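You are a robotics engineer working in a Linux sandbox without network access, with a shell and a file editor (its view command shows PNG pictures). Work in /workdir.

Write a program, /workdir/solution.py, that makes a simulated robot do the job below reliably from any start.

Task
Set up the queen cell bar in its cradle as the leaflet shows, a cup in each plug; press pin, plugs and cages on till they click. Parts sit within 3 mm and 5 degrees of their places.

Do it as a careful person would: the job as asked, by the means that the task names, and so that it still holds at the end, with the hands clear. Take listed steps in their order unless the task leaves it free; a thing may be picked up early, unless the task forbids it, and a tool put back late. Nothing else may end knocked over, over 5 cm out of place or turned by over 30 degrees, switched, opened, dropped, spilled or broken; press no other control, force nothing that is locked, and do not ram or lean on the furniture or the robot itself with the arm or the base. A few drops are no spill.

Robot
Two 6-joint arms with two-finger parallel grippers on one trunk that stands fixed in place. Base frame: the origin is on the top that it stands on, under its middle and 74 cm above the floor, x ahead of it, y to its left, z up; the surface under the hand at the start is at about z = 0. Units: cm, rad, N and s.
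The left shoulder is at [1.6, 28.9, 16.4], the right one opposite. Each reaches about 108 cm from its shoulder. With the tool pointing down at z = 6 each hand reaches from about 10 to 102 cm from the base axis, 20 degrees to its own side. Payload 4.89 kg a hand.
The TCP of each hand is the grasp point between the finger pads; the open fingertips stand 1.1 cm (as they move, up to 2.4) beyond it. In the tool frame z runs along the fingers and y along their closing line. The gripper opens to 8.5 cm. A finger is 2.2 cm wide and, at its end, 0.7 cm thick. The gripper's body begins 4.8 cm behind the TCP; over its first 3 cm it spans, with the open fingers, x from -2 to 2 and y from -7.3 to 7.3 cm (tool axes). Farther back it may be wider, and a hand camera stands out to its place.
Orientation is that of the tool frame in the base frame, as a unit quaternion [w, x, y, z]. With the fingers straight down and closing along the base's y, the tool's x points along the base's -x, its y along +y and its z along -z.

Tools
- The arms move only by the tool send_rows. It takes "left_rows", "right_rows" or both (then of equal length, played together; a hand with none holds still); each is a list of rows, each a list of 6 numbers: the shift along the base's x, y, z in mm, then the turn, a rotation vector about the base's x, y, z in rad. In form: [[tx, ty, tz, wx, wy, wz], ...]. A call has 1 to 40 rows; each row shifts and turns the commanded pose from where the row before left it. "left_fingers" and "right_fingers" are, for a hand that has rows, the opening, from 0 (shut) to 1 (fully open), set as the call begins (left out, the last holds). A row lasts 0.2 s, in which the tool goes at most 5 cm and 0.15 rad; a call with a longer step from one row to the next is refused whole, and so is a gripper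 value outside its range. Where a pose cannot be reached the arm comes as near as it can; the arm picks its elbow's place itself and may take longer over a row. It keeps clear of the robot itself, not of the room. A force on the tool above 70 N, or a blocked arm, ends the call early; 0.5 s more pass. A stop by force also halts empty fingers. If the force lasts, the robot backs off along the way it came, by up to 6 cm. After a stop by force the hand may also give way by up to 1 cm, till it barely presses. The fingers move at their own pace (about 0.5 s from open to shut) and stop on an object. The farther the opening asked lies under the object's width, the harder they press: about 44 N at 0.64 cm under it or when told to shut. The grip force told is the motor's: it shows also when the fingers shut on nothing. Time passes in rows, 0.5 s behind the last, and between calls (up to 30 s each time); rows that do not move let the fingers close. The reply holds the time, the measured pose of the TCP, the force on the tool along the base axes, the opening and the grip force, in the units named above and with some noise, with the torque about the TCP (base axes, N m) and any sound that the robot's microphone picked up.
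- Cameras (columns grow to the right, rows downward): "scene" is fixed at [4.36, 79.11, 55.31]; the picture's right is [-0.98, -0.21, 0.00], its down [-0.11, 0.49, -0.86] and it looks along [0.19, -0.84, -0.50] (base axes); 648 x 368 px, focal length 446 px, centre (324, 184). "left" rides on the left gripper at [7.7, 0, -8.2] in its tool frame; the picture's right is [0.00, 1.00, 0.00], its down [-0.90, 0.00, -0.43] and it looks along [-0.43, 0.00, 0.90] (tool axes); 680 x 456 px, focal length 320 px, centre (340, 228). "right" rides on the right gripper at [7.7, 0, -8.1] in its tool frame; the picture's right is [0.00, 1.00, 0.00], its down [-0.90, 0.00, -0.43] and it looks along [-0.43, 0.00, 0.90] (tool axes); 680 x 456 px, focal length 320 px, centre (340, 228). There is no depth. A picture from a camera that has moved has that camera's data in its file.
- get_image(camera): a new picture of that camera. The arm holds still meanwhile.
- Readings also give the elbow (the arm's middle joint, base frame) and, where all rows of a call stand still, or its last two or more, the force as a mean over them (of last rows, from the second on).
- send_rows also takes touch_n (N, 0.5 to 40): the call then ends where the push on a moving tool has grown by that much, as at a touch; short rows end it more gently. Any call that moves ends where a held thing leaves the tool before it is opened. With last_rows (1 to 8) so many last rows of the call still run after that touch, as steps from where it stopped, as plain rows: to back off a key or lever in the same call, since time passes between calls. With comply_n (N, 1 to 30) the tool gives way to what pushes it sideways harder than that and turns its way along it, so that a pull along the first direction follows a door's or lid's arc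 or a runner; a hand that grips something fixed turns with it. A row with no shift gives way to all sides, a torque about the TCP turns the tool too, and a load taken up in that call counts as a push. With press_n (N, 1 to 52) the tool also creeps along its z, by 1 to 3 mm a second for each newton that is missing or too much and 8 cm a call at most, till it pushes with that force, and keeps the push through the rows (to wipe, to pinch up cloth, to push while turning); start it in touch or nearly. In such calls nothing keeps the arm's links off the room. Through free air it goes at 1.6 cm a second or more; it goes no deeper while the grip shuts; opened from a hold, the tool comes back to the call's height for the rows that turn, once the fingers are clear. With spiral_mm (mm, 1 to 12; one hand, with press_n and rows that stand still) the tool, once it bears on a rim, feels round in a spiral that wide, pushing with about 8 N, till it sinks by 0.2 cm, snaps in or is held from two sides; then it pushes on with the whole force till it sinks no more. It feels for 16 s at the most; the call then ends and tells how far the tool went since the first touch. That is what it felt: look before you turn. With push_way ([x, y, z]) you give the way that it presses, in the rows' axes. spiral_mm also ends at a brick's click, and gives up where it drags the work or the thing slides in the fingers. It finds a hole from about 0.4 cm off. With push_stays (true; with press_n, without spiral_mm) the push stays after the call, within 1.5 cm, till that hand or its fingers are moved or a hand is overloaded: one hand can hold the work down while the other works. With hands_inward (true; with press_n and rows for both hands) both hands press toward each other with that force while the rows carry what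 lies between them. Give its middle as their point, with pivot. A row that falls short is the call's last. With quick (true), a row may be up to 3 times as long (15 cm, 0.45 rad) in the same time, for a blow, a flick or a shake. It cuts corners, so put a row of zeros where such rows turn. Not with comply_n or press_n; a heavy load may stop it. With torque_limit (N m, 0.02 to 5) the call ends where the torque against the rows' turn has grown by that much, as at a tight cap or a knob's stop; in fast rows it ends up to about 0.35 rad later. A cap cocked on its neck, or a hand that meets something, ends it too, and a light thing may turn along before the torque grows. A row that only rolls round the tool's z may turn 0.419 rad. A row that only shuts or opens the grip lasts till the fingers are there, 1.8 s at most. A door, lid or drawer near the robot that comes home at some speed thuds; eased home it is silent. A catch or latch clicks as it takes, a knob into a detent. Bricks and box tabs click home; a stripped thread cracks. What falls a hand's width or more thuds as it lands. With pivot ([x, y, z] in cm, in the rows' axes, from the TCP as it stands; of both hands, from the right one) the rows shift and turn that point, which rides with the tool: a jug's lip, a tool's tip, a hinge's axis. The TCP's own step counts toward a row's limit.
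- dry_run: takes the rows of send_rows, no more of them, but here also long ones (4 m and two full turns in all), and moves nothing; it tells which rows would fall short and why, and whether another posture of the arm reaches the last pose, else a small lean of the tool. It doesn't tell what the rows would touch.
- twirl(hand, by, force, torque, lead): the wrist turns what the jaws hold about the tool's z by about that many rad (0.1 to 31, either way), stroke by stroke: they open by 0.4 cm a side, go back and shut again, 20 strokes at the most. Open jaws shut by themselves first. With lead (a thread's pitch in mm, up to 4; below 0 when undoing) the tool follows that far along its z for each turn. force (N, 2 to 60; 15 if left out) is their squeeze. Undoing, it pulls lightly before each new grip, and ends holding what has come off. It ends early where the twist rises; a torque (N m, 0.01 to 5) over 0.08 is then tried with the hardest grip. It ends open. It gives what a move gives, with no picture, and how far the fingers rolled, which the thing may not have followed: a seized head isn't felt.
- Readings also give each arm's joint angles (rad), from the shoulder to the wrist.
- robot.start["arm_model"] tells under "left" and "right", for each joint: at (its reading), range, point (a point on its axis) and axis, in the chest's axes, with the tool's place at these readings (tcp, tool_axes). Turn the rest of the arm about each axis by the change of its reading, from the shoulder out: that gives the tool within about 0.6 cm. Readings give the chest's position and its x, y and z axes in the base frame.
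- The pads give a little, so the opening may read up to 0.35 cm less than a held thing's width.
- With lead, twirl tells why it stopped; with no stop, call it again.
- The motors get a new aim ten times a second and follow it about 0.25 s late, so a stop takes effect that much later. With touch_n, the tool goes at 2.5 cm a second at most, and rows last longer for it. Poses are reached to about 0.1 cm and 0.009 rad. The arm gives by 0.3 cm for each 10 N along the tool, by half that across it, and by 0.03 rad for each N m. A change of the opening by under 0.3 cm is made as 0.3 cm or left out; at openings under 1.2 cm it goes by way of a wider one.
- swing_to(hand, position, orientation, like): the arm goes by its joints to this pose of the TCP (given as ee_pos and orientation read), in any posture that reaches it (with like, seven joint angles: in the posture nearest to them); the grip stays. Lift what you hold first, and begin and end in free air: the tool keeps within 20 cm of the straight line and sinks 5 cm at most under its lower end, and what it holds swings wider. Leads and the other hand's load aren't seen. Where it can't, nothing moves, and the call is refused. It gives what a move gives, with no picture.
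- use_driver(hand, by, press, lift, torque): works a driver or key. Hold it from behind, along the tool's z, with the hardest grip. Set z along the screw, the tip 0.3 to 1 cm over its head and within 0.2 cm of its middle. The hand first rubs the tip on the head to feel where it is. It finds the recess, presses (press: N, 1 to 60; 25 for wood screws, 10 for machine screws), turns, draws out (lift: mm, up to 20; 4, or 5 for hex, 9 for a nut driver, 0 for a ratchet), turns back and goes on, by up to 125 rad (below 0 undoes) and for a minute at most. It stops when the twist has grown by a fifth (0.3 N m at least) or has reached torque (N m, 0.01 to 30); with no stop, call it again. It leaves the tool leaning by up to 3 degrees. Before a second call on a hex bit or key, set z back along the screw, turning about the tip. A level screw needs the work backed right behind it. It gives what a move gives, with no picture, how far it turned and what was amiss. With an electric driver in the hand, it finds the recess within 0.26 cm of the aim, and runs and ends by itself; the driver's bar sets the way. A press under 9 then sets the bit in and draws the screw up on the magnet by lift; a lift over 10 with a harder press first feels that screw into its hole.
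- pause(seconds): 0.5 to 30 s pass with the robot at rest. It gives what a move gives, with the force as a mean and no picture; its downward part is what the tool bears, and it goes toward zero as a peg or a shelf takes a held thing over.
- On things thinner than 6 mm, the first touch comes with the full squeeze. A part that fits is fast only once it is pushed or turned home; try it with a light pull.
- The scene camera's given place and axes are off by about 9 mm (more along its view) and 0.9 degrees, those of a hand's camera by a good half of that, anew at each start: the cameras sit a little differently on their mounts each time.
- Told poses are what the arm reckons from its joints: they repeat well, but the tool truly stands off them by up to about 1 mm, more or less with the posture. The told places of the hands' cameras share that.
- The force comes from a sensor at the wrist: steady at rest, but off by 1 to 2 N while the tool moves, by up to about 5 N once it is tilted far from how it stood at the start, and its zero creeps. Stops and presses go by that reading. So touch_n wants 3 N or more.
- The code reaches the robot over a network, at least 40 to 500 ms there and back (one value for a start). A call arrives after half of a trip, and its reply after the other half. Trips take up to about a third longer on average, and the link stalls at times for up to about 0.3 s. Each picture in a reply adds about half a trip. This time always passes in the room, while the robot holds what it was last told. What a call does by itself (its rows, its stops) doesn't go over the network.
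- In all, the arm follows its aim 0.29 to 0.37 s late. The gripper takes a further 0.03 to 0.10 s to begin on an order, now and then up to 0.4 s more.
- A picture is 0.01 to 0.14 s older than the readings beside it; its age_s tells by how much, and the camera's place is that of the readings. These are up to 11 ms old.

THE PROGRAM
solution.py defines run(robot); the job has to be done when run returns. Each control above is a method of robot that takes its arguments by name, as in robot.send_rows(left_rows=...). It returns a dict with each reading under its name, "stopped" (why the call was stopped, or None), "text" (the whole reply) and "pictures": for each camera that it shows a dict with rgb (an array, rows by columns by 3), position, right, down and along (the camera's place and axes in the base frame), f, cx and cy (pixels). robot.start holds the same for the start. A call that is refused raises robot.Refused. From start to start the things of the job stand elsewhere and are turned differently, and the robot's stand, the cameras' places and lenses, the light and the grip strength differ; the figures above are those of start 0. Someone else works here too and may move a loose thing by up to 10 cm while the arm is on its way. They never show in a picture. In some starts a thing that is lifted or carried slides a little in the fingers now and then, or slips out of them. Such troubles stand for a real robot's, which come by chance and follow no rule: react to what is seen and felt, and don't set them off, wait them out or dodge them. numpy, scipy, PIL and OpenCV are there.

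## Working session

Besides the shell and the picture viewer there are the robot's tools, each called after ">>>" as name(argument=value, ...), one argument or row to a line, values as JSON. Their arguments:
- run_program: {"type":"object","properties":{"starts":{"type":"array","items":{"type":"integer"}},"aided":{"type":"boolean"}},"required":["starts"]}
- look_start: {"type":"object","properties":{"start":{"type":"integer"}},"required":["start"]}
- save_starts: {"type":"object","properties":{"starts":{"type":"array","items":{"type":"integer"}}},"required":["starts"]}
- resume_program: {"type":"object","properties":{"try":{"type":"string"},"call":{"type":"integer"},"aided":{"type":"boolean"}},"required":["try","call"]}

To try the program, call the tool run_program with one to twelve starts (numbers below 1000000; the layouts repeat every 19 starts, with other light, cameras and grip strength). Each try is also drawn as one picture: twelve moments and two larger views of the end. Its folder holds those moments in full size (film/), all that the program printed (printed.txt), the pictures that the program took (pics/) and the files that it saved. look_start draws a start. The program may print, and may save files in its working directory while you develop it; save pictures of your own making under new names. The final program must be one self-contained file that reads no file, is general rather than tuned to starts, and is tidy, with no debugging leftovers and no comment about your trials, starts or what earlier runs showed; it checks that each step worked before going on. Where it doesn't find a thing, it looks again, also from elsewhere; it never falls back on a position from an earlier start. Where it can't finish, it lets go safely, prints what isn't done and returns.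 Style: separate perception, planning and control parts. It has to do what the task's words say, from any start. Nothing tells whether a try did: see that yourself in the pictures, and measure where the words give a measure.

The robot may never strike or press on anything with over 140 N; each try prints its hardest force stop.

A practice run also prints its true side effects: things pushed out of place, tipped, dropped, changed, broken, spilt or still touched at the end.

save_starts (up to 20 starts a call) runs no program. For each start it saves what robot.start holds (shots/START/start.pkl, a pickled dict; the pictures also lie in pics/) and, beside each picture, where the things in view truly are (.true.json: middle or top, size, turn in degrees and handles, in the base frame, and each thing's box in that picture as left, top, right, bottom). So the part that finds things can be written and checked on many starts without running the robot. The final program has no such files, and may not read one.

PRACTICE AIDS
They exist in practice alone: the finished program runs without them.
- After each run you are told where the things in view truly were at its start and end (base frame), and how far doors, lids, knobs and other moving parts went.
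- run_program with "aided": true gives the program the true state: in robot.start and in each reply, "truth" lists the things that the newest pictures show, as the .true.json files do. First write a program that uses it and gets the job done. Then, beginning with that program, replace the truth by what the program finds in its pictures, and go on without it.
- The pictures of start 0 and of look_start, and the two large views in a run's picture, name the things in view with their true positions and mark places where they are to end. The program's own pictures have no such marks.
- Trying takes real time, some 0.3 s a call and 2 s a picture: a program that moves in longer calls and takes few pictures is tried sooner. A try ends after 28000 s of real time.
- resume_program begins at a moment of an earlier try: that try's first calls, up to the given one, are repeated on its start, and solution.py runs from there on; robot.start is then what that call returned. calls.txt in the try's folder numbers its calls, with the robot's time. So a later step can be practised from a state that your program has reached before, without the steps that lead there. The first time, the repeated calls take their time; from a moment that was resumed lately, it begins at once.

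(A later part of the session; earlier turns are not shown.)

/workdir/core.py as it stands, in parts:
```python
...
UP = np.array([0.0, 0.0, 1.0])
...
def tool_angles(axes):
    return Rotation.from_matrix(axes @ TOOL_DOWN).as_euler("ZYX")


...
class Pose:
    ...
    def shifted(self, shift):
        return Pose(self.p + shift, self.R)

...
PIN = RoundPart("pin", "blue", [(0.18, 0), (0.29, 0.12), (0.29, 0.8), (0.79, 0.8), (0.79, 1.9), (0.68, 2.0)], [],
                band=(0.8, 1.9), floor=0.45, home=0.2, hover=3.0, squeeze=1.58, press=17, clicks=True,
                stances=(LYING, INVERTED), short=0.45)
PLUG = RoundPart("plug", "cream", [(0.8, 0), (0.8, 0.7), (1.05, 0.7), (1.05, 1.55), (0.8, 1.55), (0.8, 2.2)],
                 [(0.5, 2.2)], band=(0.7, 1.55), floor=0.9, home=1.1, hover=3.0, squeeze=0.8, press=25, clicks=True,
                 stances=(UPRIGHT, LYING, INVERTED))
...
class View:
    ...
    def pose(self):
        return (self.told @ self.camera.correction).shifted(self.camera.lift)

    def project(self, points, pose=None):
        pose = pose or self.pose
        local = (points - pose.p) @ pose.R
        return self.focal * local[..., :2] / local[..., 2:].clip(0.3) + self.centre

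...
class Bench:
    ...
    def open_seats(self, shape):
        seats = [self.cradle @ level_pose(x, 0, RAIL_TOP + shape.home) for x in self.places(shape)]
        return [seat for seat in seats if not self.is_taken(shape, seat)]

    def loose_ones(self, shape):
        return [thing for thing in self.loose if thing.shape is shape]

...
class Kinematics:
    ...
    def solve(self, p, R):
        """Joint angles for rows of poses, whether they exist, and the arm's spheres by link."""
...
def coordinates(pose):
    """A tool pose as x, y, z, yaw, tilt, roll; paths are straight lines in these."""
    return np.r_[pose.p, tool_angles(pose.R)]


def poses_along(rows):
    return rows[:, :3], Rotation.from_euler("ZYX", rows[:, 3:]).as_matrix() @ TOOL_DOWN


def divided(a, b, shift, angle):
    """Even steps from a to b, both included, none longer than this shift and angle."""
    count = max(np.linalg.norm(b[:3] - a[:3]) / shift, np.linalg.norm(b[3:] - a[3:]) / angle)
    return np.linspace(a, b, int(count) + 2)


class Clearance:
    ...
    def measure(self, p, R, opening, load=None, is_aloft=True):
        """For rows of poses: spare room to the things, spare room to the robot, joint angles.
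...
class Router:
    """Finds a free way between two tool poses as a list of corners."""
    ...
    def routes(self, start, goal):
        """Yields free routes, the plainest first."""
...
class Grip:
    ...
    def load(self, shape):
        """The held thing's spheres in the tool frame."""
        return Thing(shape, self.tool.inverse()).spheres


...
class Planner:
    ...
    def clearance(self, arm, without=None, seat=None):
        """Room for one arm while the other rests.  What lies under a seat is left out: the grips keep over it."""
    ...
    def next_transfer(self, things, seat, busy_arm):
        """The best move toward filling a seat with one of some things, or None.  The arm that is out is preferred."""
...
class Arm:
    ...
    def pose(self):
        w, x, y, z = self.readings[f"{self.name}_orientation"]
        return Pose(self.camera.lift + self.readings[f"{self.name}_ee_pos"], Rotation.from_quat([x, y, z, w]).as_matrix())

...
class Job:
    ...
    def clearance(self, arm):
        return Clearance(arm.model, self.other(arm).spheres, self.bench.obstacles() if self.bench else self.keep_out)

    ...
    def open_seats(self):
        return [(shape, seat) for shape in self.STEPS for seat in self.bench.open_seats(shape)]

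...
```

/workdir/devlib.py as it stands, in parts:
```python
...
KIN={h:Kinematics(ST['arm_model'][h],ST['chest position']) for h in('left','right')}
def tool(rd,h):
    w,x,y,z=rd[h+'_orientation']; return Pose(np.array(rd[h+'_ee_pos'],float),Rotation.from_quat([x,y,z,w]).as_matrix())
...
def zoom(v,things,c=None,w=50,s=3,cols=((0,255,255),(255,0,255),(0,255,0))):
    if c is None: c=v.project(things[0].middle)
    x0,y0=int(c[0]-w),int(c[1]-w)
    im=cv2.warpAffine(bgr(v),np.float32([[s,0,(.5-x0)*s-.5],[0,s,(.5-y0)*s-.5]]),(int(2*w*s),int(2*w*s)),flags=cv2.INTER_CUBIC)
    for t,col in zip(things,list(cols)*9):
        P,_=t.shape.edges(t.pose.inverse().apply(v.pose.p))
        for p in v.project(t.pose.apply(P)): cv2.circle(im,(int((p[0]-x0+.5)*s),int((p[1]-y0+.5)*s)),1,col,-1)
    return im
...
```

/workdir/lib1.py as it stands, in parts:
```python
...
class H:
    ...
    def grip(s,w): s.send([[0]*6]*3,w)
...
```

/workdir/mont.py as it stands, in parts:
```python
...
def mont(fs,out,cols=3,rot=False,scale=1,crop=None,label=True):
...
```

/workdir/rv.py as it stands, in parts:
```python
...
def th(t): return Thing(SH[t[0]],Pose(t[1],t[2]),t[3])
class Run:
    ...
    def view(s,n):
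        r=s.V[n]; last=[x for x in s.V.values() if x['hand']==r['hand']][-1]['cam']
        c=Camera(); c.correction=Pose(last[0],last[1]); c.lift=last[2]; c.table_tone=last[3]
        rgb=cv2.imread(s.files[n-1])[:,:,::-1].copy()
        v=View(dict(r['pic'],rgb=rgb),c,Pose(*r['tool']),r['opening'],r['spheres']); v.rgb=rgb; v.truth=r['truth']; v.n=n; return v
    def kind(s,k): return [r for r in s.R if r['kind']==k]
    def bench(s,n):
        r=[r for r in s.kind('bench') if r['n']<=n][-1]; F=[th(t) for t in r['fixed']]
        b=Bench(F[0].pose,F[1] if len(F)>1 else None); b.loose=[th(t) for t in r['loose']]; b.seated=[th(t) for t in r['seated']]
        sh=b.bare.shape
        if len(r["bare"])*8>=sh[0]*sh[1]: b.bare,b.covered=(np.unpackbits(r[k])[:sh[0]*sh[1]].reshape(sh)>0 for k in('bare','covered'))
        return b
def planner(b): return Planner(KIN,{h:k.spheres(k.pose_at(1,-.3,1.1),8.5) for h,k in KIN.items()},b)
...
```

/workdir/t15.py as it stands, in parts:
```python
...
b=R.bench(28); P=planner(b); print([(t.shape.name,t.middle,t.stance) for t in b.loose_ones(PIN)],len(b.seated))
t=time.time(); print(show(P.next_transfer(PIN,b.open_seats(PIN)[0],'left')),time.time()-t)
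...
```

```bash
cd /workdir; ls runs/025_start14 runs/025_start14/film; grep "^    send 329.1" runs/025_start14/log.txt; python - <<'E'
from rv import *
R=Run('025_start14'); b=R.bench(36); P=planner(b); t=b.loose_ones(PIN)[0]
seat=b.open_seats(PIN)[0]
w=P.next_transfer([t],seat,'left'); print(w.arm,w.pick.pose.p,w.place.pose.p,w.merit)
start=(w.pick.pose@w.grip.tool).shifted(3*UP); goal=(w.place.pose@w.grip.tool).shifted(3*UP)
print(coordinates(start),coordinates(goal))
b.loose.remove(t); c=P.clearance(w.arm); load=w.grip.load(PIN)
r=next(Router(c,1.57,load).routes(start,goal)); print(np.array(r))
rows=np.vstack([divided(a,b_,1.5,.08) for a,b_ in zip(r,r[1:])]); room,body,q=c.measure(*poses_along(rows),1.57,load)
print(np.column_stack([rows,room,body,q])[:30].round(2))
E
```

```text
runs/025_start14:
calls.txt
film
film.png
log.txt
pics
printed.txt
rec.pkl
solution.py

runs/025_start14/film:
00_0s.png
01_29s.png
02_57s.png
03_83s.png
04_123s.png
05_158s.png
06_200s.png
07_256s.png
08_321s.png
09_408s.png
10_518s.png
11_650s.png
    send 329.1 left {} -> [32.59, -2.88, 7.52] F [0.1, -0.3, -0.1] w 1.57 37.1 {} stopped in row 9 (left hand): the force on the tool passed its limit at 90 N (the readings are from after the 
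left [38.463 -9.24   0.79 ] [20.   13.    0.79] 1.2289667949179148
[38.002 -8.896  5.697  2.501  0.262 -0.   ] [20.    12.424  5.697 -1.571  0.262 -0.   ]
[[38.002 -8.896  5.697  2.501  0.262 -0.   ]
 [38.002 -8.896  8.697  2.501  0.262 -0.   ]
 [20.    12.424  8.697  4.712  0.262 -0.   ]
 [20.    12.424  5.697  4.712  0.262 -0.   ]]
[[38.   -8.9   5.7   2.5   0.26 -0.    1.6   8.56  0.8   0.4   2.    2.66  1.61 -2.99]
 [38.   -8.9   6.7   2.5   0.26 -0.    1.6   8.56  0.8   0.38  2.    2.64  1.61 -2.99]
 [38.   -8.9   7.7   2.5   0.26 -0.    1.6   8.56  0.8   0.36  1.99  2.61  1.61 -2.99]
 [38.   -8.9   8.7   2.5   0.26 -0.    1.6   8.56  0.8   0.35  1.98  2.58  1.61 -2.99]
 [38.   -8.9   8.7   2.5   0.26 -0.    1.6   8.56  0.8   0.35  1.98  2.58  1.61 -2.99]
 [37.36 -8.13  8.7   2.58  0.26 -0.    1.6   8.4   0.81  0.33  2.    2.59  1.63 -2.9 ]
 [36.72 -7.37  8.7   2.66  0.26 -0.    1.6   8.24  0.82  0.31  2.02  2.59  1.66 -2.82]
 [36.07 -6.61  8.7   2.74  0.26 -0.    1.6   8.08  0.83  0.3   2.04  2.58  1.68 -2.73]
 [35.43 -5.85  8.7   2.82  0.26 -0.    1.6   7.93  0.83  0.28  2.06  2.57  1.7  -2.65]
 [34.79 -5.09  8.7   2.9   0.26 -0.    1.6   7.78  0.84  0.27  2.08  2.56  1.72 -2.56]
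 [34.14 -4.33  8.7   2.97  0.26 -0.    1.6   7.65  0.85  0.26  2.09  2.55  1.73 -2.48]
 [33.5  -3.57  8.7   3.05  0.26 -0.    1.52  7.52  0.86  0.24  2.11  2.54  1.75 -2.39]
 [32.86 -2.8   8.7   3.13  0.26 -0.    1.48  7.4   0.86  0.23  2.12  2.52  1.77 -2.3 ]
 [32.22 -2.04  8.7   3.21  0.26 -0.    1.48  7.29  0.87  0.21  2.13  2.5   1.78 -2.22]
 [31.57 -1.28  8.7   3.29  0.26 -0.    1.48  7.19  0.88  0.2   2.15  2.48  1.79 -2.13]
 [30.93 -0.52  8.7   3.37  0.26 -0.    1.54  7.11  0.88  0.18  2.16  2.46  1.8  -2.05]
 [30.29  0.24  8.7   3.45  0.26 -0.    1.6   7.04  0.89  0.17  2.17  2.44  1.81 -1.96]
 [29.64  1.    8.7   3.53  0.26 -0.    1.6   6.98  0.89  0.16  2.18  2.41  1.82 -1.87]
 [29.    1.76  8.7   3.61  0.26 -0.    1.6   6.94  0.89  0.14  2.19  2.39  1.83 -1.79]
 [28.36  2.53  8.7   3.69  0.26 -0.    1.6   6.91  0.9   0.13  2.2   2.36  1.83 -1.71]
 [27.72  3.29  8.7   3.76  0.26 -0.    1.6   6.9   0.9   0.11  2.21  2.33  1.83 -1.62]
 [27.07  4.05  8.7   3.84  0.26 -0.    1.6   6.52  0.9   0.1   2.22  2.31  1.83 -1.54]
 [26.43  4.81  8.7   3.92  0.26 -0.    1.6   6.13  0.9   0.08  2.23  2.28  1.83 -1.46]
 [25.79  5.57  8.7   4.    0.26 -0.    1.6   5.79  0.9   0.07  2.24  2.25  1.83 -1.38]
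 [25.14  6.33  8.7   4.08  0.26 -0.    1.6   5.53  0.9   0.05  2.25  2.23  1.82 -1.3 ]
 [24.5   7.09  8.7   4.16  0.26 -0.    1.6   5.33  0.89  0.03  2.26  2.2   1.82 -1.22]
 [23.86  7.86  8.7   4.24  0.26 -0.    1.6   5.2   0.89  0.02  2.27  2.18  1.81 -1.14]
 [23.21  8.62  8.7   4.32  0.26 -0.    1.6   5.15  0.88  0.    2.28  2.16  1.8  -1.07]
 [22.57  9.38  8.7   4.4   0.26 -0.    1.6   5.16  0.88 -0.02  2.29  2.13  1.79 -0.99]
 [21.93 10.14  8.7   4.48  0.26 -0.    1.6   5.24  0.87 -0.04  2.31  2.11  1.78 -0.92]]
```

```bash
cd /workdir; python - <<'E'
from rv import *
R=Run('025_start14'); v=R.view(37); k=KIN['left']; print(k.low,k.high)
for p in (v.tool.p,[37.97,-8.9,2.64],[37.97,-8.9,5.64]):
    q,e,_=k.solve(np.array([p],float),v.tool.R[None]); print(p,q,e)
r=R.kind('locate_resting'); r=[x for x in r if x['n']==37][0]; print(r['offset'],np.degrees(tool_angles(v.tool.R)))
b=R.bench(37); t=b.loose_ones(PIN)[0]; print(t.pose.axis, th(r['found']).pose.axis,R.bench(36).loose_ones(PIN)[0].pose.axis)
print([ (x.shape.name,x.middle) for x in b.seated])
E
echo; grep -vE "^    send|locate_resting" runs/025_start32/log.txt | sed -n 8,75p | cut -c1-210
```

```text
[-2.907 -1.598  0.3   -1.092 -2.907 -2.994] [2.907 1.895 2.802 4.705 2.907 2.994]
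[36.88  -8.077  8.397] [[ 0.806  0.326  2.021  2.609  1.613 -2.983]] [ True]
[37.97, -8.9, 2.64] [[ 0.802  0.462  2.023  2.746  1.612 -2.987]] [ True]
[37.97, -8.9, 5.64] [[ 0.802  0.402  2.006  2.669  1.612 -2.987]] [ True]
[-0.011  0.001  0.     0.     0.    -0.002] [143.209  15.149   0.047]
[-0.8  0.6  0. ] [-0.799  0.601  0.   ] [-0.802  0.598  0.   ]
[('bar', array([32.494, -4.999,  3.1  ]))]

PLAN t=136.5 pin seat [ 37.48 -10.04   2.8 ] loose 1/13 0.9s left seat at [ 44.66 -21.77   0.79] st 0 m=1.83 g=-1.06 w=1.58 pick [-85. -35.] 1.43 o=2.9 place [-90.  55.] 1.46 o=2.9
  locate_held #25 pin off [-0.03 -0.04 -0.   -0.    0.02 -0.  ] sup 0.70 ev 2.31 st 1 0.1s err [-0.03 -0.05  0.07] true [37.5, -10.0, 7.1] yaw -89.0 tilt 0 GUESS err [ 0.02 -0.03  0.07] 
  press_home pin ok=True h=0.35 clicked=False lateral [ 0.01 -0.19]
SETBACK 179.9 #25 it left the fingers
FALLEN pin [ 37.49 -10.22   4.16] #25
  find_anyhow pin [26, 27, 28] 5s [37.15 -8.93  4.37] axis [ 0.74 -0.67 -0.01] err [-0.05 -0.03 -0.03] true [37.2, -8.9, 4.4] yaw -132.0 tilt 90
  search_round pin [ 37.49 -10.22   4.16] 1 5 -> True #28 ['[37.15 -8.93  4.37] st 0 err [-0.05 -0.03 -0.03] true [37.2, -8.9, 4.4] yaw -132.0 tilt 90']
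PLAN t=197.8 pin seat [ 37.48 -10.04   2.8 ] loose 1/13 17.3s right RELOC at [37.15 -8.93  4.37] st 0 m=1.85 g=-1.16 w=2.0 pick [48. -0.] 1.12 o=3.3 place [135.   0.] 1.89 o=3.3
  locate_held #30 pin off [ 0.04  0.05  0.   -0.   -0.   -0.  ] sup 0.61 ev 1.52 st 0 0.1s err [-0.1   0.07 -0.08] true [24.1, 8.0, 3.8] yaw -44.0 tilt 89 GUESS err [-0.06  0.11 -0.04] 
  bar seen [32, 33, 34] off [ 0.05  0.01  0.03 -0.    0.    0.  ] sup 0.82 in=True rise 0.06 err [-0.02  0.01  0.03] true [37.5, -10.0, 3.5] yaw -90.0 tilt 0
check_bar True #34
check_cups 0 #34
PLAN t=272.2 pin seat [ 37.48 -10.04   2.8 ] loose 1/13 0.4s right seat at [23.98  7.91  0.79] st 0 m=2.62 g=-1.06 w=1.58 pick [45. 60.] 1.90 o=2.9 place [ 90. -30.] 1.78 o=2.9
  locate_held #36 pin off [ 0.01 -0.04  0.    0.   -0.01  0.  ] sup 0.76 ev 3.06 st 1 0.1s err [0.01 0.17 0.01] true [37.6, -10.1, 7.2] yaw 58.0 tilt 0 GUESS err [-0.03  0.17  0.01] 
  press_home pin ok=True h=0.34 clicked=False lateral [0.02 0.15]
  locate_seated #37 pin off [-0.   -0.03  0.41  0.02 -0.   -0.  ] sup 0.24 ev -1.75 st 1 0.0s err [-0.06  0.06 -0.09] true [37.6, -10.1, 4.3] yaw 58.0 tilt 9 
  locate_seated #38 pin off [-0.05  0.    0.25  0.   -0.03 -0.  ] sup 0.44 ev 0.07 st 1 0.0s err [-0.12 -0.01 -0.25] true [37.6, -10.1, 4.3] yaw 58.0 tilt 9 
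  locate_seated #39 pin off [-0.05  0.    0.92 -0.   -0.03 -0.  ] sup 0.50 ev 0.65 st 1 0.0s err [-0.12 -0.02  0.42] true [37.6, -10.1, 4.3] yaw 58.0 tilt 9 
  press_on h=-0.05 clicked=True
PLAN t=363.4 plug seat [ 37.48 -19.54   3.7 ] loose 4/12 1.1s right seat at [46.77 19.45  1.1 ] st 1 m=3.42 g=-0.48 w=2.1 pick [45. -0.] 1.95 o=3.4 place [-0.  0.] 1.95 o=3.4
  locate_held #41 plug off [-0.07  0.02 -0.    0.    0.02 -0.  ] sup 0.64 ev 1.07 st 1 0.1s err [0.02 0.01 0.02] true [37.4, -19.6, 7.8] yaw 26.0 tilt 1 GUESS err [ 0.03 -0.01 -0.05] 
  press_home plug ok=True h=-0.06 clicked=True lateral [-0.06  0.13]
PLAN t=402.4 plug seat [ 37.48 -13.54   3.7 ] loose 3/11 0.6s right seat at [24.48 19.55  1.1 ] st 1 m=3.40 g=-0.48 w=2.1 pick [60. -0.] 1.95 o=3.4 place [75.  0.] 1.93 o=3.4
  locate_held #43 plug off [ 0.03 -0.07  0.   -0.   -0.02  0.  ] sup 0.46 ev 0.13 st 1 0.1s err [ 0.01  0.01 -0.04] true [37.5, -13.6, 7.8] yaw 81.0 tilt 1 GUESS err [-0.06  0.02 -0.01] 
  press_home plug ok=True h=0.02 clicked=True lateral [-0.01  0.08]
PLAN t=434.7 plug seat [37.49 -6.54  3.7 ] loose 2/10 0.5s right seat at [18.36  0.54  1.1 ] st 1 m=3.40 g=-0.48 w=2.1 pick [60.  0.] 1.95 o=3.4 place [75.  0.] 1.93 o=3.4
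SETBACK 454.6 #44 the arm was held up on its way
FALLEN plug [34.25 -5.39  7.12] #44
  search_round plug [34.25 -5.39  7.12] 2 5 -> True #45 ['[17.77  1.76  1.1 ] st 1 err [ 0.07 -0.04 -0.  ] true [17.7, 1.8, 1.1] yaw -33.0 tilt 180']
  bar seen [46, 47, 48] off [-0.05 -0.04  0.01 -0.    0.    0.  ] sup 0.80 in=True rise 0.04 err [ 0.02 -0.08  0.01] true [37.5, -10.0, 3.5] yaw -90.0 tilt 0
check_bar True #48
check_cups 0 #48
PLAN t=473.1 plug seat [37.49 -6.54  3.7 ] loose 2/10 0.4s right seat at [17.78  1.72  1.1 ] st 1 m=3.37 g=-0.48 w=2.1 pick [60.  0.] 1.95 o=3.4 place [105.   0.] 1.90 o=3.4
  locate_held #50 plug off [ 0.05  0.    0.   -0.   -0.03  0.  ] sup 0.42 ev -0.03 st 1 0.1s err [-0.03 -0.02 -0.06] true [37.5, -6.5, 7.8] yaw 12.0 tilt 180 GUESS err [-0.02 -0.03 -0.01] 
  press_home plug ok=True h=0.05 clicked=False lateral [ 0.04 -0.03]
  locate_seated #51 plug off [ 0.01 -0.02  0.01  0.01 -0.   -0.  ] sup 0.59 ev 0.79 st 1 0.0s err [-0.08 -0.03 -0.09] true [37.6, -6.5, 4.9] yaw 12.0 tilt 180 
  press_on h=0.08 clicked=False
PLAN t=531.6 plug seat [37.49 -0.54  3.7 ] loose 1/9 0.2s left seat at [62.81 18.26  1.1 ] st 1 m=3.42 g=-0.48 w=2.1 pick [-15.  -0.] 1.95 o=3.4 place [-60.   0.] 1.95 o=3.4
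  locate_held #53 plug off [-0.03 -0.06  0.    0.   -0.01  0.  ] sup 0.51 ev 0.42 st 1 0.1s err [ 0.02 -0.05  0.02] true [37.5, -0.5, 7.9] yaw 58.0 tilt 0 GUESS err [ 0.07 -0.02 -0.01] 
  press_home plug ok=True h=-0.03 clicked=True lateral [0.05 0.  ]
PLAN t=568.1 cup seat [ 37.48 -19.54   5.3 ] loose 4/8 0.9s left seat at [18.   16.32  0.85] st 1 m=3.74 g=-0.16 w=1.18 pick [-30.   0.] 1.95 o=2.5 place [-45.   0.] 1.95 o=2.5
  locate_held #55 cup off [-0.    0.03 -0.    0.    0.    0.  ] sup 0.54 ev 0.62 st 1 0.1s err [-0.   -0.05  0.04] true [37.5, -19.5, 9.1] yaw -7.0 tilt 0 GUESS err [-0.02 -0.07  0.04] 
  press_home cup ok=True h=0.02 clicked=False lateral [ 0.01 -0.06]
  locate_seated #56 cup off [-0.    0.    0.26 -0.    0.01  0.  ] sup 0.80 ev 2.05 st 1 0.0s err [-0.03  0.07  0.21] true [37.5, -19.6, 6.2] yaw -7.0 tilt 1 
PLAN t=604.8 cup seat [ 37.48 -13.54   5.3 ] loose 3/7 0.4s left seat at [33.13 36.96  0.85] st 1 m=3.70 g=-0.16 w=1.18 pick [15.  0.] 1.91 o=2.5 place [-45.   0.] 1.95 o=2.5
SETBACK 627.0 #57 the arm was held up on its way
FALLEN cup [35.82  5.93  9.13] #57
  search_round cup [35.82  5.93  9.13] 3 5 -> True #58 ['[37.   12.54  0.59] st 0 err [ 0.   -0.06 -0.01] true [37.0, 12.6, 0.6] yaw 33.0 tilt 90']
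  bar seen [59, 60, 61] off [-0.03  0.01 -0.01  0.   -0.    0.  ] sup 0.79 in=True rise -0.00 err [-0.02 -0.07 -0.01] true [37.5, -10.0, 3.5] yaw -90.0 tilt 0
check_bar True #61
  locate_seated #62 cup off [-0.   -0.    0.13 -0.    0.   -0.  ] sup 0.74 ev 1.88 st 1 0.0s err [-0.02  0.06  0.08] true [37.5, -19.6, 6.2] yaw -7.0 tilt 1 
check_cups 1 #62
PLAN t=646.3 cup seat [ 37.48 -13.54   5.3 ] loose 3/7 0.3s left seat at [12.07 -4.51  0.85] st 1 m=3.30 g=-0.29 w=1.18 pick [-75.  15.] 1.64 o=2.5 place [-75.  15.] 1.94 o=2.5
  locate_held #64 cup off [ 0.03 -0.02 -0.    0.    0.01  0.  ] sup 0.50 ev 0.37 st 1 0.1s err [ 0.01 -0.06 -0.03] true [37.5, -13.4, 9.1] yaw 71.0 tilt 0 GUESS err [ 0.04 -0.09 -0.01] 
  press_home cup ok=True h=-0.00 clicked=False lateral [ 0.04 -0.07]
  locate_seated #65 cup off [-0.02  0.01  0.25 -0.01 -0.01  0.  ] sup 0.87 ev 2.14 st 1 0.0s err [-0.04  0.03  0.2 ] true [37.5, -13.6, 6.2] yaw 71.0 tilt 1 
PLAN t=678.2 cup seat [37.49 -6.54  5.3 ] loose 2/6 5.6s right RELOC at [21.19 -2.99  0.59] st 0 m=0.58 g=-1.18 w=1.18 pick [ 11. -25.] 1.48 o=2.5 place [60. 65.] 0.29 o=2.5
  locate_held #67 cup off [ 0.   -0.03  0.   -0.    0.02  0.  ] sup 0.84 ev 2.24 st 1 0.1s err [-0.04 -0.06 -0.07] true [24.0, 0.0, 3.9] yaw -9.0 tilt 0 GUESS err [-0.06 -0.04 -0.08] 
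PLAN t=716.9 cup seat [37.49 -6.54  5.3 ] loose 2/6 0.3s right seat at [24.05  0.07  0.85] st 1 m=3.74 g=-0.16 w=1.18 pick [45.  0.] 1.95 o=2.5 place [30.  0.] 1.95 o=2.5
  locate_held #70 cup off [-0.09  0.04 -0.    0.    0.05 -0.  ] sup 0.36 ev -0.40 st 1 0.1s err [-0.15  0.07  0.06] true [37.5, -6.6, 9.2] yaw -24.0 tilt 0 GUESS err [-0.11  0.04 -0.03] 
  press_home cup ok=False h=0.69 clicked=False lateral [ 0.36 -0.1 ]
  locate_held #71 cup off [-0.01 -0.08 -0.   -0.    0.   -0.  ] sup 0.63 ev 1.15 st 1 0.1s err [-0.02 -0.01 -0.01] true [37.6, -6.6, 9.2] yaw -24.0 tilt 0 GUESS err [-0.06  0.06 -0.02] 
  press_home cup ok=False h=0.70 clicked=False lateral [ 0.37 -0.09]
  locate_held #72 cup off [-0.02 -0.08  0.   -0.    0.   -0.  ] sup 0.63 ev 1.14 st 1 0.1s err [ 0.01  0.   -0.  ] true [37.5, -6.6, 9.2] yaw -24.0 tilt 0 GUESS err [-0.03  0.07 -0.02] 
  press_home cup ok=False h=0.69 clicked=False lateral [ 0.39 -0.07]
SETBACK 1148.3 #72 it did not find its seat
  locate_held #73 cup off [ 0.03  0.04  0.    0.    0.   -0.  ] sup 0.35 ev -0.43 st 1 0.1s err [-0.09  0.07 -0.01] true [26.0, 12.0, 3.8] yaw 6.0 tilt 0 GUESS err [-0.05  0.05  0.02] 
  bar seen [75, 76, 77] off [ 0.04 -0.04  0.02  0.    0.    0.  ] sup 0.79 in=True rise 0.04 err [0.02 0.   0.02] true [37.5, -10.0, 3.5] yaw -90.0 tilt 0
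```

```bash
cd /workdir; grep -H "press_on" runs/0{16,17,18,21,24,25}*/log.txt | grep -v "clicked=True" | cut -c1-120; grep -h "#49 plug\|#45" runs/025_start32/log.txt | cut -c1-200; grep -ho "heard': [^}]*" runs/02[45]*/log.txt | sed -E 's/[0-9.]+//g' | sort | uniq -c | sort -rn | head -20; python - <<'E'
from rv import *
R=Run('025_start32'); ims=[]
for n in (49,42,45):
    v=R.view(n); L=[r for r in R.kind('locate_resting') if r['n']==n]
    t=th(L[0]['found']) if L else R.bench(n).loose_ones(PLUG)[-1]
    ims.append(zoom(v,[],c=v.project(t.middle),w=45,s=5))
mont(ims,'v/m.jpg',3)
E
```

```text
runs/018_start27/log.txt:  press_on h=0.06 clicked=False
runs/025_start22/log.txt:  press_on h=0.06 clicked=False
runs/025_start22/log.txt:  press_on h=0.09 clicked=False
runs/025_start32/log.txt:  press_on h=0.08 clicked=False
runs/025_start5/log.txt:  press_on h=0.02 clicked=False
  search_round plug [34.25 -5.39  7.12] 2 5 -> True #45 ['[17.77  1.76  1.1 ] st 1 err [ 0.07 -0.04 -0.  ] true [17.7, 1.8, 1.1] yaw -33.0 tilt 180']
  locate_resting #49 plug off [-0.  0. -0.  0. -0.  0.] sup 0.69 ev 1.27 st 1 0.1s err [-0.01 -0.03 -0.  ] true [17.7, 1.8, 1.1] yaw -33.0 tilt 180 
  locate_resting #49 plug off [ 0.01  0.02 -0.    0.   -0.    0.  ] sup 0.75 ev 1.35 st -1 0.1s err [ 0.   -0.01 -0.  ] true [17.7, 1.8, 1.1] yaw -33.0 tilt 180 
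    126 heard': 'snap'
      4 heard': 'thud'
```

View /workdir/v/m.jpg

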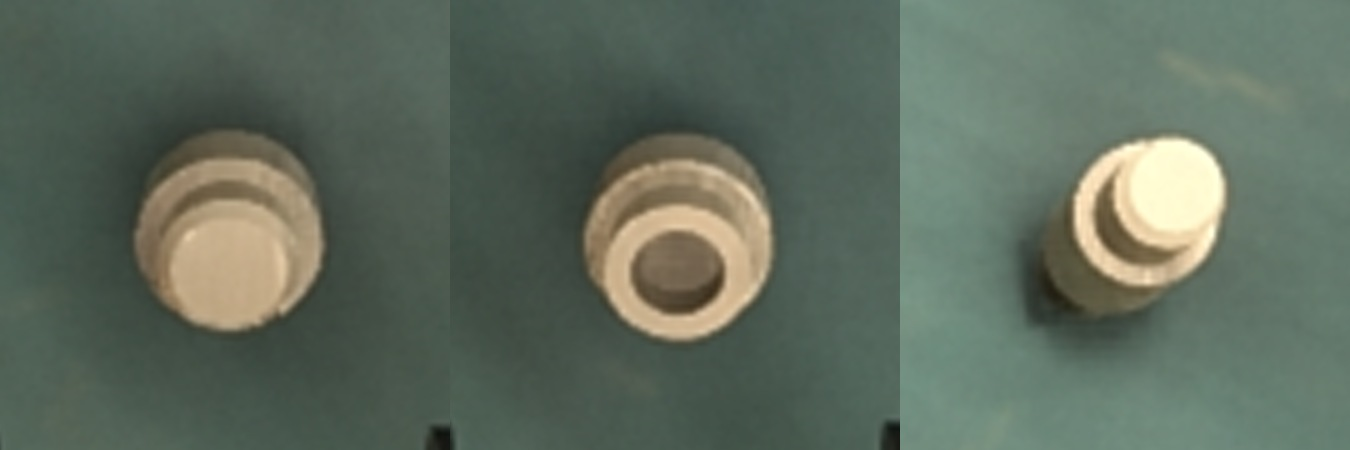

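```bash
cd /workdir; for s in 21 22; do echo == $s; grep -vE "^    send|locate_held|press_home|bar seen" runs/025_start$s/log.txt | awk '/FALLEN plug/{f=1} f{print} /FALLEN cup/{exit}' | cut -c1-200; done
```

```text
== 21
FALLEN plug [ 37.34 -14.52   7.8 ] #31
  search_round plug [ 37.34 -14.52   7.8 ] 4 5 -> True #33 ['[ 48.91 -12.79   1.1 ] st 1 err [ 0.01 -0.09 -0.  ] true [48.9, -12.7, 1.1] yaw -9.0 tilt 65']
check_bar True #36
check_cups 0 #36
PLAN t=292.9 plug seat [ 37.49 -14.52   3.7 ] loose 4/12 1.0s left seat at [25.63 21.66  1.1 ] st 1 m=3.41 g=-0.48 w=2.1 pick [-15.  -0.] 1.95 o=3.4 place [-90.   0.] 1.93 o=3.4
  locate_resting #37 plug off [-0. -0.  0. -0. -0. -0.] sup 0.81 ev 1.90 st 1 0.1s err [-0.01 -0.02  0.  ] true [25.6, 21.7, 1.1] yaw -88.0 tilt 0 
  locate_resting #37 plug off [ 0.01 -0.    0.   -0.   -0.   -0.  ] sup 0.80 ev 1.53 st -1 0.1s err [ 0.01 -0.02  0.  ] true [25.6, 21.7, 1.1] yaw -88.0 tilt 0 
PLAN t=326.4 plug seat [37.49 -8.52  3.7 ] loose 3/11 0.7s left seat at [26.04 16.62  1.1 ] st 1 m=3.41 g=-0.48 w=2.1 pick [-30.   0.] 1.95 o=3.4 place [-75.   0.] 1.94 o=3.4
  locate_resting #39 plug off [-0.  0.  0. -0. -0. -0.] sup 0.87 ev 2.19 st 1 0.1s err [ 0.   -0.06  0.  ] true [26.0, 16.7, 1.1] yaw 78.0 tilt 0 
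  locate_resting #39 plug off [ 0.01 -0.    0.   -0.   -0.   -0.  ] sup 0.86 ev 1.77 st -1 0.1s err [ 0.01 -0.06  0.  ] true [26.0, 16.7, 1.1] yaw 78.0 tilt 0 
PLAN t=362.8 plug seat [37.5  -1.52  3.7 ] loose 2/10 0.5s left seat at [ 48.91 -12.79   1.1 ] st 1 m=3.41 g=-0.48 w=2.1 pick [-45.   0.] 1.95 o=3.4 place [-75.   0.] 1.94 o=3.4
  locate_resting #41 plug off [-0.2  -0.01 -0.   -0.   -0.    0.  ] sup 0.32 ev -0.53 st 1 0.1s err [-0.19 -0.1  -0.  ] true [48.9, -12.7, 1.1] yaw -9.0 tilt 65 
  locate_resting #41 plug off [-0.2  -0.01 -0.   -0.   -0.    0.  ] sup 0.37 ev -0.25 st -1 0.1s err [-0.19 -0.1  -0.  ] true [48.9, -12.7, 1.1] yaw -9.0 tilt 65 
  search_round plug [ 48.91 -12.79   1.1 ] 2 5 -> True #43 ['[ 48.88 -12.74   1.05] st 0 err [-0.02 -0.04 -0.05] true [48.9, -12.7, 1.1] yaw -9.0 tilt 65']
SETBACK 375.4 #43 it is not where it was seen
PLAN t=375.4 plug seat [37.5  -1.52  3.7 ] loose 2/10 0.6s left seat at [20.61 -2.32  1.1 ] st 1 m=3.41 g=-0.48 w=2.1 pick [-60.   0.] 1.95 o=3.4 place [-75.   0.] 1.94 o=3.4
  locate_resting #44 plug off [ 0.  0.  0. -0. -0. -0.] sup 0.84 ev 2.01 st 1 0.1s err [0.03 0.   0.  ] true [20.6, -2.3, 1.1] yaw 69.0 tilt 0 
  locate_resting #44 plug off [ 0.01 -0.01  0.   -0.   -0.   -0.  ] sup 0.81 ev 1.61 st -1 0.1s err [ 0.03 -0.    0.  ] true [20.6, -2.3, 1.1] yaw 69.0 tilt 0 
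PLAN t=411.0 plug seat [37.5   4.48  3.7 ] loose 1/9 0.2s left seat at [ 48.88 -12.74   1.05] st 0 m=2.46 g=-1.07 w=2.1 pick [ 89. -20.] 1.76 o=3.4 place [45. 70.] 1.78 o=3.4
  locate_resting #46 plug off [ 0.05  0.28  0.   -0.    0.   -0.18] sup 0.41 ev -0.07 st 0 0.1s err [ 0.03  0.24 -0.05] true [48.9, -12.7, 1.1] yaw -9.0 tilt 65 
  locate_resting #46 plug off [ 0.03  0.23  0.   -0.    0.   -0.18] sup 0.46 ev 0.15 st 0 0.1s err [ 0.02  0.2  -0.05] true [48.9, -12.7, 1.1] yaw -9.0 tilt 65 
  search_round plug [ 48.88 -12.74   1.05] 1 5 -> True #49 ['[ 48.99 -12.73   1.05] st 0 err [ 0.09 -0.03 -0.05] true [48.9, -12.7, 1.1] yaw -9.0 tilt 65']
SETBACK 436.1 #49 it is not where it was seen
PLAN t=436.1 plug seat [37.5   4.48  3.7 ] loose 1/9 0.1s left seat at [ 48.99 -12.73   1.05] st 0 m=2.55 g=-1.07 w=2.1 pick [-116.  -20.] 1.85 o=3.4 place [45. 70.] 1.78 o=3.4
  locate_resting #50 plug off [ 0.02  0.   -0.    0.   -0.    0.04] sup 0.49 ev 0.30 st 0 0.1s err [-0.08 -0.23 -0.05] true [48.9, -12.7, 1.1] yaw -9.0 tilt 65 
  locate_resting #50 plug off [ 0.04  0.05 -0.    0.   -0.    0.04] sup 0.50 ev 0.32 st 0 0.1s err [-0.06 -0.18 -0.05] true [48.9, -12.7, 1.1] yaw -9.0 tilt 65 
  find_anyhow plug [51, 52, 53] 3s [ 48.94 -12.7    1.15] axis [-0.28 -0.86 -0.42] err [0.04 0.   0.05] true [48.9, -12.7, 1.1] yaw -9.0 tilt 65
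  search_round plug [ 48.99 -12.73   1.05] 1 5 -> True #53 ['[ 48.94 -12.7    1.15] st 0 err [0.04 0.   0.05] true [48.9, -12.7, 1.1] yaw -9.0 tilt 65']
SETBACK 460.2 #53 it is not where it was seen
PLAN t=460.2 plug seat [37.5   4.48  3.7 ] loose 1/9 5.7s right RELOC at [ 48.94 -12.7    1.15] st 0 m=3.65 g=-0.11 w=2.1 pick [ 72. -25.] 1.81 o=3.4 place [45. -0.] 1.95 o=3.4
  locate_resting #54 plug off [-0.  0. -0.  0. -0.  0.] sup 0.67 ev 1.34 st 0 0.1s err [-0.   -0.01  0.05] true [48.9, -12.7, 1.1] yaw -9.0 tilt 65 
  locate_resting #54 plug off [-0.02 -0.07 -0.    0.   -0.    0.  ] sup 0.74 ev 1.47 st 0 0.1s err [-0.02 -0.08  0.05] true [48.9, -12.7, 1.1] yaw -9.0 tilt 65 
SETBACK 480.2 #54 it lies otherwise than planned for
PLAN t=480.2 plug seat [37.5   4.48  3.7 ] loose 1/9 0.1s right seat at [ 48.88 -12.78   1.15] st 0 m=2.61 g=-1.13 w=2.1 pick [-107.   -0.] 1.80 o=3.4 place [60. 65.] 1.94 o=3.4
  locate_resting #55 plug off [-0.  0. -0.  0. -0.  0.] sup 0.74 ev 1.58 st 0 0.1s err [0.03 0.02 0.05] true [48.9, -12.7, 1.1] yaw -9.0 tilt 65 
  locate_resting #55 plug off [ 0.01  0.02 -0.    0.   -0.   -0.  ] sup 0.71 ev 1.24 st 0 0.1s err [0.04 0.04 0.05] true [48.9, -12.7, 1.1] yaw -9.0 tilt 65 
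PLAN t=527.5 cup seat [ 37.49 -14.52   5.3 ] loose 4/8 0.9s right seat at [50.81 25.9   0.85] st 1 m=3.74 g=-0.16 w=1.18 pick [45. -0.] 1.95 o=2.5 place [15.  0.] 1.95 o=2.5
SETBACK 529.9 #56 the right arm has no free way
PLAN t=529.9 cup seat [ 37.49 -14.52   5.3 ] loose 4/8 0.8s right seat at [35.23 27.26  0.85] st 1 m=3.74 g=-0.16 w=1.18 pick [60. -0.] 1.95 o=2.5 place [15.  0.] 1.95 o=2.5
SETBACK 529.9 #56 the right arm has no free way
PLAN t=529.9 cup seat [ 37.49 -14.52   5.3 ] loose 4/8 0.9s right seat at [14.55 18.23  0.85] st 1 m=3.74 g=-0.16 w=1.18 pick [75. -0.] 1.95 o=2.5 place [15.  0.] 1.95 o=2.5
  locate_resting #57 cup off [-0. -0.  0. -0.  0. -0.] sup 0.88 ev 2.44 st 1 0.1s err [-0.02 -0.04 -0.05] true [14.5, 18.3, 0.9] yaw -156.0 tilt 0 
  locate_resting #57 cup off [ 0.07  0.26 -0.   -0.   -0.    0.  ] sup 0.67 ev 1.73 st -1 0.1s err [ 0.05  0.21 -0.05] true [14.5, 18.3, 0.9] yaw -156.0 tilt 0 
SETBACK 551.1 #57 the arm was held up on its way
FALLEN cup [33.29 -8.54  8.19] #57
== 22
FALLEN plug [34.14  1.84  7.47] #53
  search_round plug [34.14  1.84  7.47] 2 5 -> True #54 ['[45.98  7.99  1.05] st 0 err [ 0.18  0.09 -0.05] true [45.8, 7.9, 1.1] yaw 131.0 tilt 65']
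check_bar True #57
check_cups 0 #57
PLAN t=572.2 plug seat [32.54 -1.46  3.7 ] loose 2/10 0.4s right seat at [ 2.66 12.37  1.1 ] st 1 m=2.76 g=-0.76 w=2.1 pick [30. 30.] 1.61 o=3.4 place [60. 30.] 1.91 o=3.4
  locate_resting #58 plug off [-0. -0.  0. -0. -0. -0.] sup 0.74 ev 1.09 st 1 0.1s err [-0.    0.09  0.  ] true [2.7, 12.4, 1.1] yaw 78.0 tilt 0 
  locate_resting #58 plug off [ 0. -0.  0. -0. -0. -0.] sup 0.70 ev 0.78 st -1 0.1s err [-0.    0.09 -0.  ] true [2.7, 12.4, 1.1] yaw 78.0 tilt 0 
PLAN t=618.5 plug seat [32.52  4.54  3.7 ] loose 1/9 4.4s right RELOC at [45.87  8.06  1.05] st 0 m=3.27 g=-0.11 w=2.1 pick [17.  0.] 1.59 o=3.4 place [-45.   0.] 1.79 o=3.4
  locate_resting #60 plug off [ 0. -0. -0. -0. -0.  0.] sup 0.48 ev 0.23 st 0 0.1s err [ 0.26  0.07 -0.05] true [45.8, 7.9, 1.1] yaw 131.0 tilt 65 
  locate_resting #60 plug off [ 0.01 -0.   -0.   -0.   -0.    0.01] sup 0.45 ev 0.12 st 0 0.1s err [ 0.26  0.07 -0.05] true [45.8, 7.9, 1.1] yaw 131.0 tilt 65 
  search_round plug [45.87  8.06  1.05] 1 5 -> True #61 ['[45.93  7.97  1.1 ] st 1 err [ 0.13  0.07 -0.  ] true [45.8, 7.9, 1.1] yaw 131.0 tilt 65']
SETBACK 631.3 #61 it is not where it was seen
PLAN t=631.3 plug seat [32.52  4.54  3.7 ] loose 1/9 0.2s right seat at [45.93  7.97  1.1 ] st 1 m=3.41 g=-0.48 w=2.1 pick [15.  0.] 1.94 o=3.4 place [60.  0.] 1.95 o=3.4
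  locate_resting #62 plug off [-0.09 -0.03  0.    0.   -0.   -0.  ] sup 0.37 ev -0.29 st 1 0.1s err [0.04 0.04 0.  ] true [45.8, 7.9, 1.1] yaw 131.0 tilt 65 
  locate_resting #62 plug off [-0.08 -0.03  0.    0.   -0.   -0.  ] sup 0.42 ev -0.03 st -1 0.1s err [0.05 0.04 0.  ] true [45.8, 7.9, 1.1] yaw 131.0 tilt 65 
  find_anyhow plug [63, 64, 65] 3s [45.92  7.93  1.1 ] axis [ 0.89 -0.07  0.44] err [0.12 0.03 0.  ] true [45.8, 7.9, 1.1] yaw 131.0 tilt 65
  search_round plug [45.93  7.97  1.1 ] 1 5 -> True #65 ['[45.92  7.93  1.1 ] st 0 err [0.12 0.03 0.  ] true [45.8, 7.9, 1.1] yaw 131.0 tilt 65']
SETBACK 652.5 #65 it is not where it was seen
PLAN t=652.5 plug seat [32.52  4.54  3.7 ] loose 1/9 4.6s left RELOC at [45.92  7.93  1.1 ] st 0 m=3.68 g=-0.15 w=2.1 pick [ -4. -11.] 1.89 o=3.4 place [-45.  15.] 1.95 o=3.4
  locate_resting #66 plug off [-0.02  0.04 -0.   -0.   -0.    0.01] sup 0.71 ev 1.38 st 0 0.1s err [0.1  0.06 0.  ] true [45.8, 7.9, 1.1] yaw 131.0 tilt 65 
  locate_resting #66 plug off [ 0.03  0.04 -0.   -0.   -0.    0.01] sup 0.67 ev 1.33 st 0 0.1s err [0.15 0.06 0.  ] true [45.8, 7.9, 1.1] yaw 131.0 tilt 65 
SETBACK 690.2 #66 the left arm was held up on its way
FALLEN plug [15.99 19.98  4.06] #66
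  search_round plug [15.99 19.98  4.06] 1 5 -> True #67 ['[14.89 21.23  1.05] st 0 err [-0.01  0.03 -0.05] true [14.9, 21.2, 1.1] yaw 74.0 tilt 65']
PLAN t=695.5 plug seat [32.52  4.54  3.7 ] loose 1/9 0.1s left seat at [14.89 21.23  1.05] st 0 m=2.38 g=-1.07 w=2.1 pick [135. -20.] 1.68 o=3.4 place [45. 70.] 1.77 o=3.4
  locate_resting #68 plug off [-0.03  0.03  0.   -0.   -0.   -0.  ] sup 0.43 ev 0.02 st 0 0.1s err [-0.19  0.19 -0.05] true [14.9, 21.2, 1.1] yaw 74.0 tilt 65 
  locate_resting #68 plug off [-0.18  0.17  0.    0.    0.    0.  ] sup 0.42 ev -0.05 st 0 0.1s err [-0.34  0.33 -0.05] true [14.9, 21.2, 1.1] yaw 74.0 tilt 65 
  search_round plug [14.89 21.23  1.05] 1 5 -> True #71 ['[14.92 21.24  1.1 ] st 1 err [ 0.02  0.04 -0.  ] true [14.9, 21.2, 1.1] yaw 74.0 tilt 65']
SETBACK 717.4 #71 it is not where it was seen
PLAN t=717.4 plug seat [32.52  4.54  3.7 ] loose 1/9 0.2s left seat at [14.92 21.24  1.1 ] st 1 m=3.30 g=-0.60 w=2.1 pick [-60.  15.] 1.94 o=3.4 place [-45.  15.] 1.95 o=3.4
  locate_resting #72 plug off [-0.27  0.31 -0.   -0.   -0.    0.  ] sup 0.39 ev -0.20 st 1 0.1s err [-0.25  0.35 -0.  ] true [14.9, 21.2, 1.1] yaw 74.0 tilt 65 
  locate_resting #72 plug off [-0.07  0.04  0.    0.    0.   -0.  ] sup 0.39 ev -0.16 st -1 0.1s err [-0.05  0.08  0.  ] true [14.9, 21.2, 1.1] yaw 74.0 tilt 65 
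  find_anyhow plug [73, 74, 75] 2s [14.88 21.26  1.13] axis [-0.62  0.64  0.45] err [-0.02  0.06  0.03] true [14.9, 21.2, 1.1] yaw 74.0 tilt 65
  search_round plug [14.92 21.24  1.1 ] 1 5 -> True #75 ['[14.88 21.26  1.13] st 0 err [-0.02  0.06  0.03] true [14.9, 21.2, 1.1] yaw 74.0 tilt 65']
SETBACK 731.9 #75 it is not where it was seen
PLAN t=731.9 plug seat [32.52  4.54  3.7 ] loose 1/9 0.1s right seat at [14.88 21.26  1.13] st 0 m=2.53 g=-1.07 w=2.1 pick [-46.   7.] 1.82 o=3.4 place [75. 70.] 1.78 o=3.4
  locate_resting #76 plug off [-0. -0. -0. -0. -0. -0.] sup 0.68 ev 1.31 st 0 0.1s err [-0.02  0.1   0.03] true [14.9, 21.2, 1.1] yaw 74.0 tilt 65 
  locate_resting #76 plug off [-0.01  0.01 -0.   -0.   -0.    0.  ] sup 0.65 ev 1.00 st 0 0.1s err [-0.03  0.11  0.03] true [14.9, 21.2, 1.1] yaw 74.0 tilt 65 
PLAN t=792.6 cup seat [ 32.56 -14.46   5.3 ] loose 4/8 0.8s right seat at [42.86 27.2   0.85] st 1 m=3.74 g=-0.16 w=1.18 pick [45. -0.] 1.95 o=2.5 place [30.  0.] 1.95 o=2.5
  locate_resting #78 cup off [-0. -0. -0.  0. -0.  0.] sup 0.79 ev 2.00 st 1 0.1s err [-0.04 -0.03 -0.05] true [42.9, 27.3, 0.9] yaw 112.0 tilt 0 
  locate_resting #78 cup off [ 0.18  0.16 -0.    0.   -0.    0.  ] sup 0.62 ev 1.37 st -1 0.1s err [ 0.14  0.12 -0.05] true [42.9, 27.3, 0.9] yaw 112.0 tilt 0 
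  locate_seated #80 cup off [-0.01 -0.01  0.19  0.   -0.01  0.  ] sup 0.68 ev 1.38 st 1 0.0s err [-0.02  0.02  0.24] true [32.6, -14.5, 6.1] yaw 97.0 tilt 0 
PLAN t=829.0 cup seat [32.55 -8.46  5.3 ] loose 3/7 0.4s right seat at [24.89 21.41  0.85] st 1 m=3.71 g=-0.16 w=1.18 pick [60. -0.] 1.92 o=2.5 place [30.  0.] 1.95 o=2.5
  locate_resting #81 cup off [ 0.03  0.02 -0.    0.   -0.    0.  ] sup 0.86 ev 2.39 st 1 0.1s err [ 0.02  0.03 -0.05] true [24.9, 21.4, 0.9] yaw -162.0 tilt 0 
  locate_resting #81 cup off [ 0.16  0.21 -0.    0.   -0.    0.  ] sup 0.68 ev 1.78 st -1 0.1s err [ 0.15  0.22 -0.05] true [24.9, 21.4, 0.9] yaw -162.0 tilt 0 
SETBACK 852.0 #81 the arm was held up on its way
FALLEN cup [32.56 -8.44  9.17] #81
```

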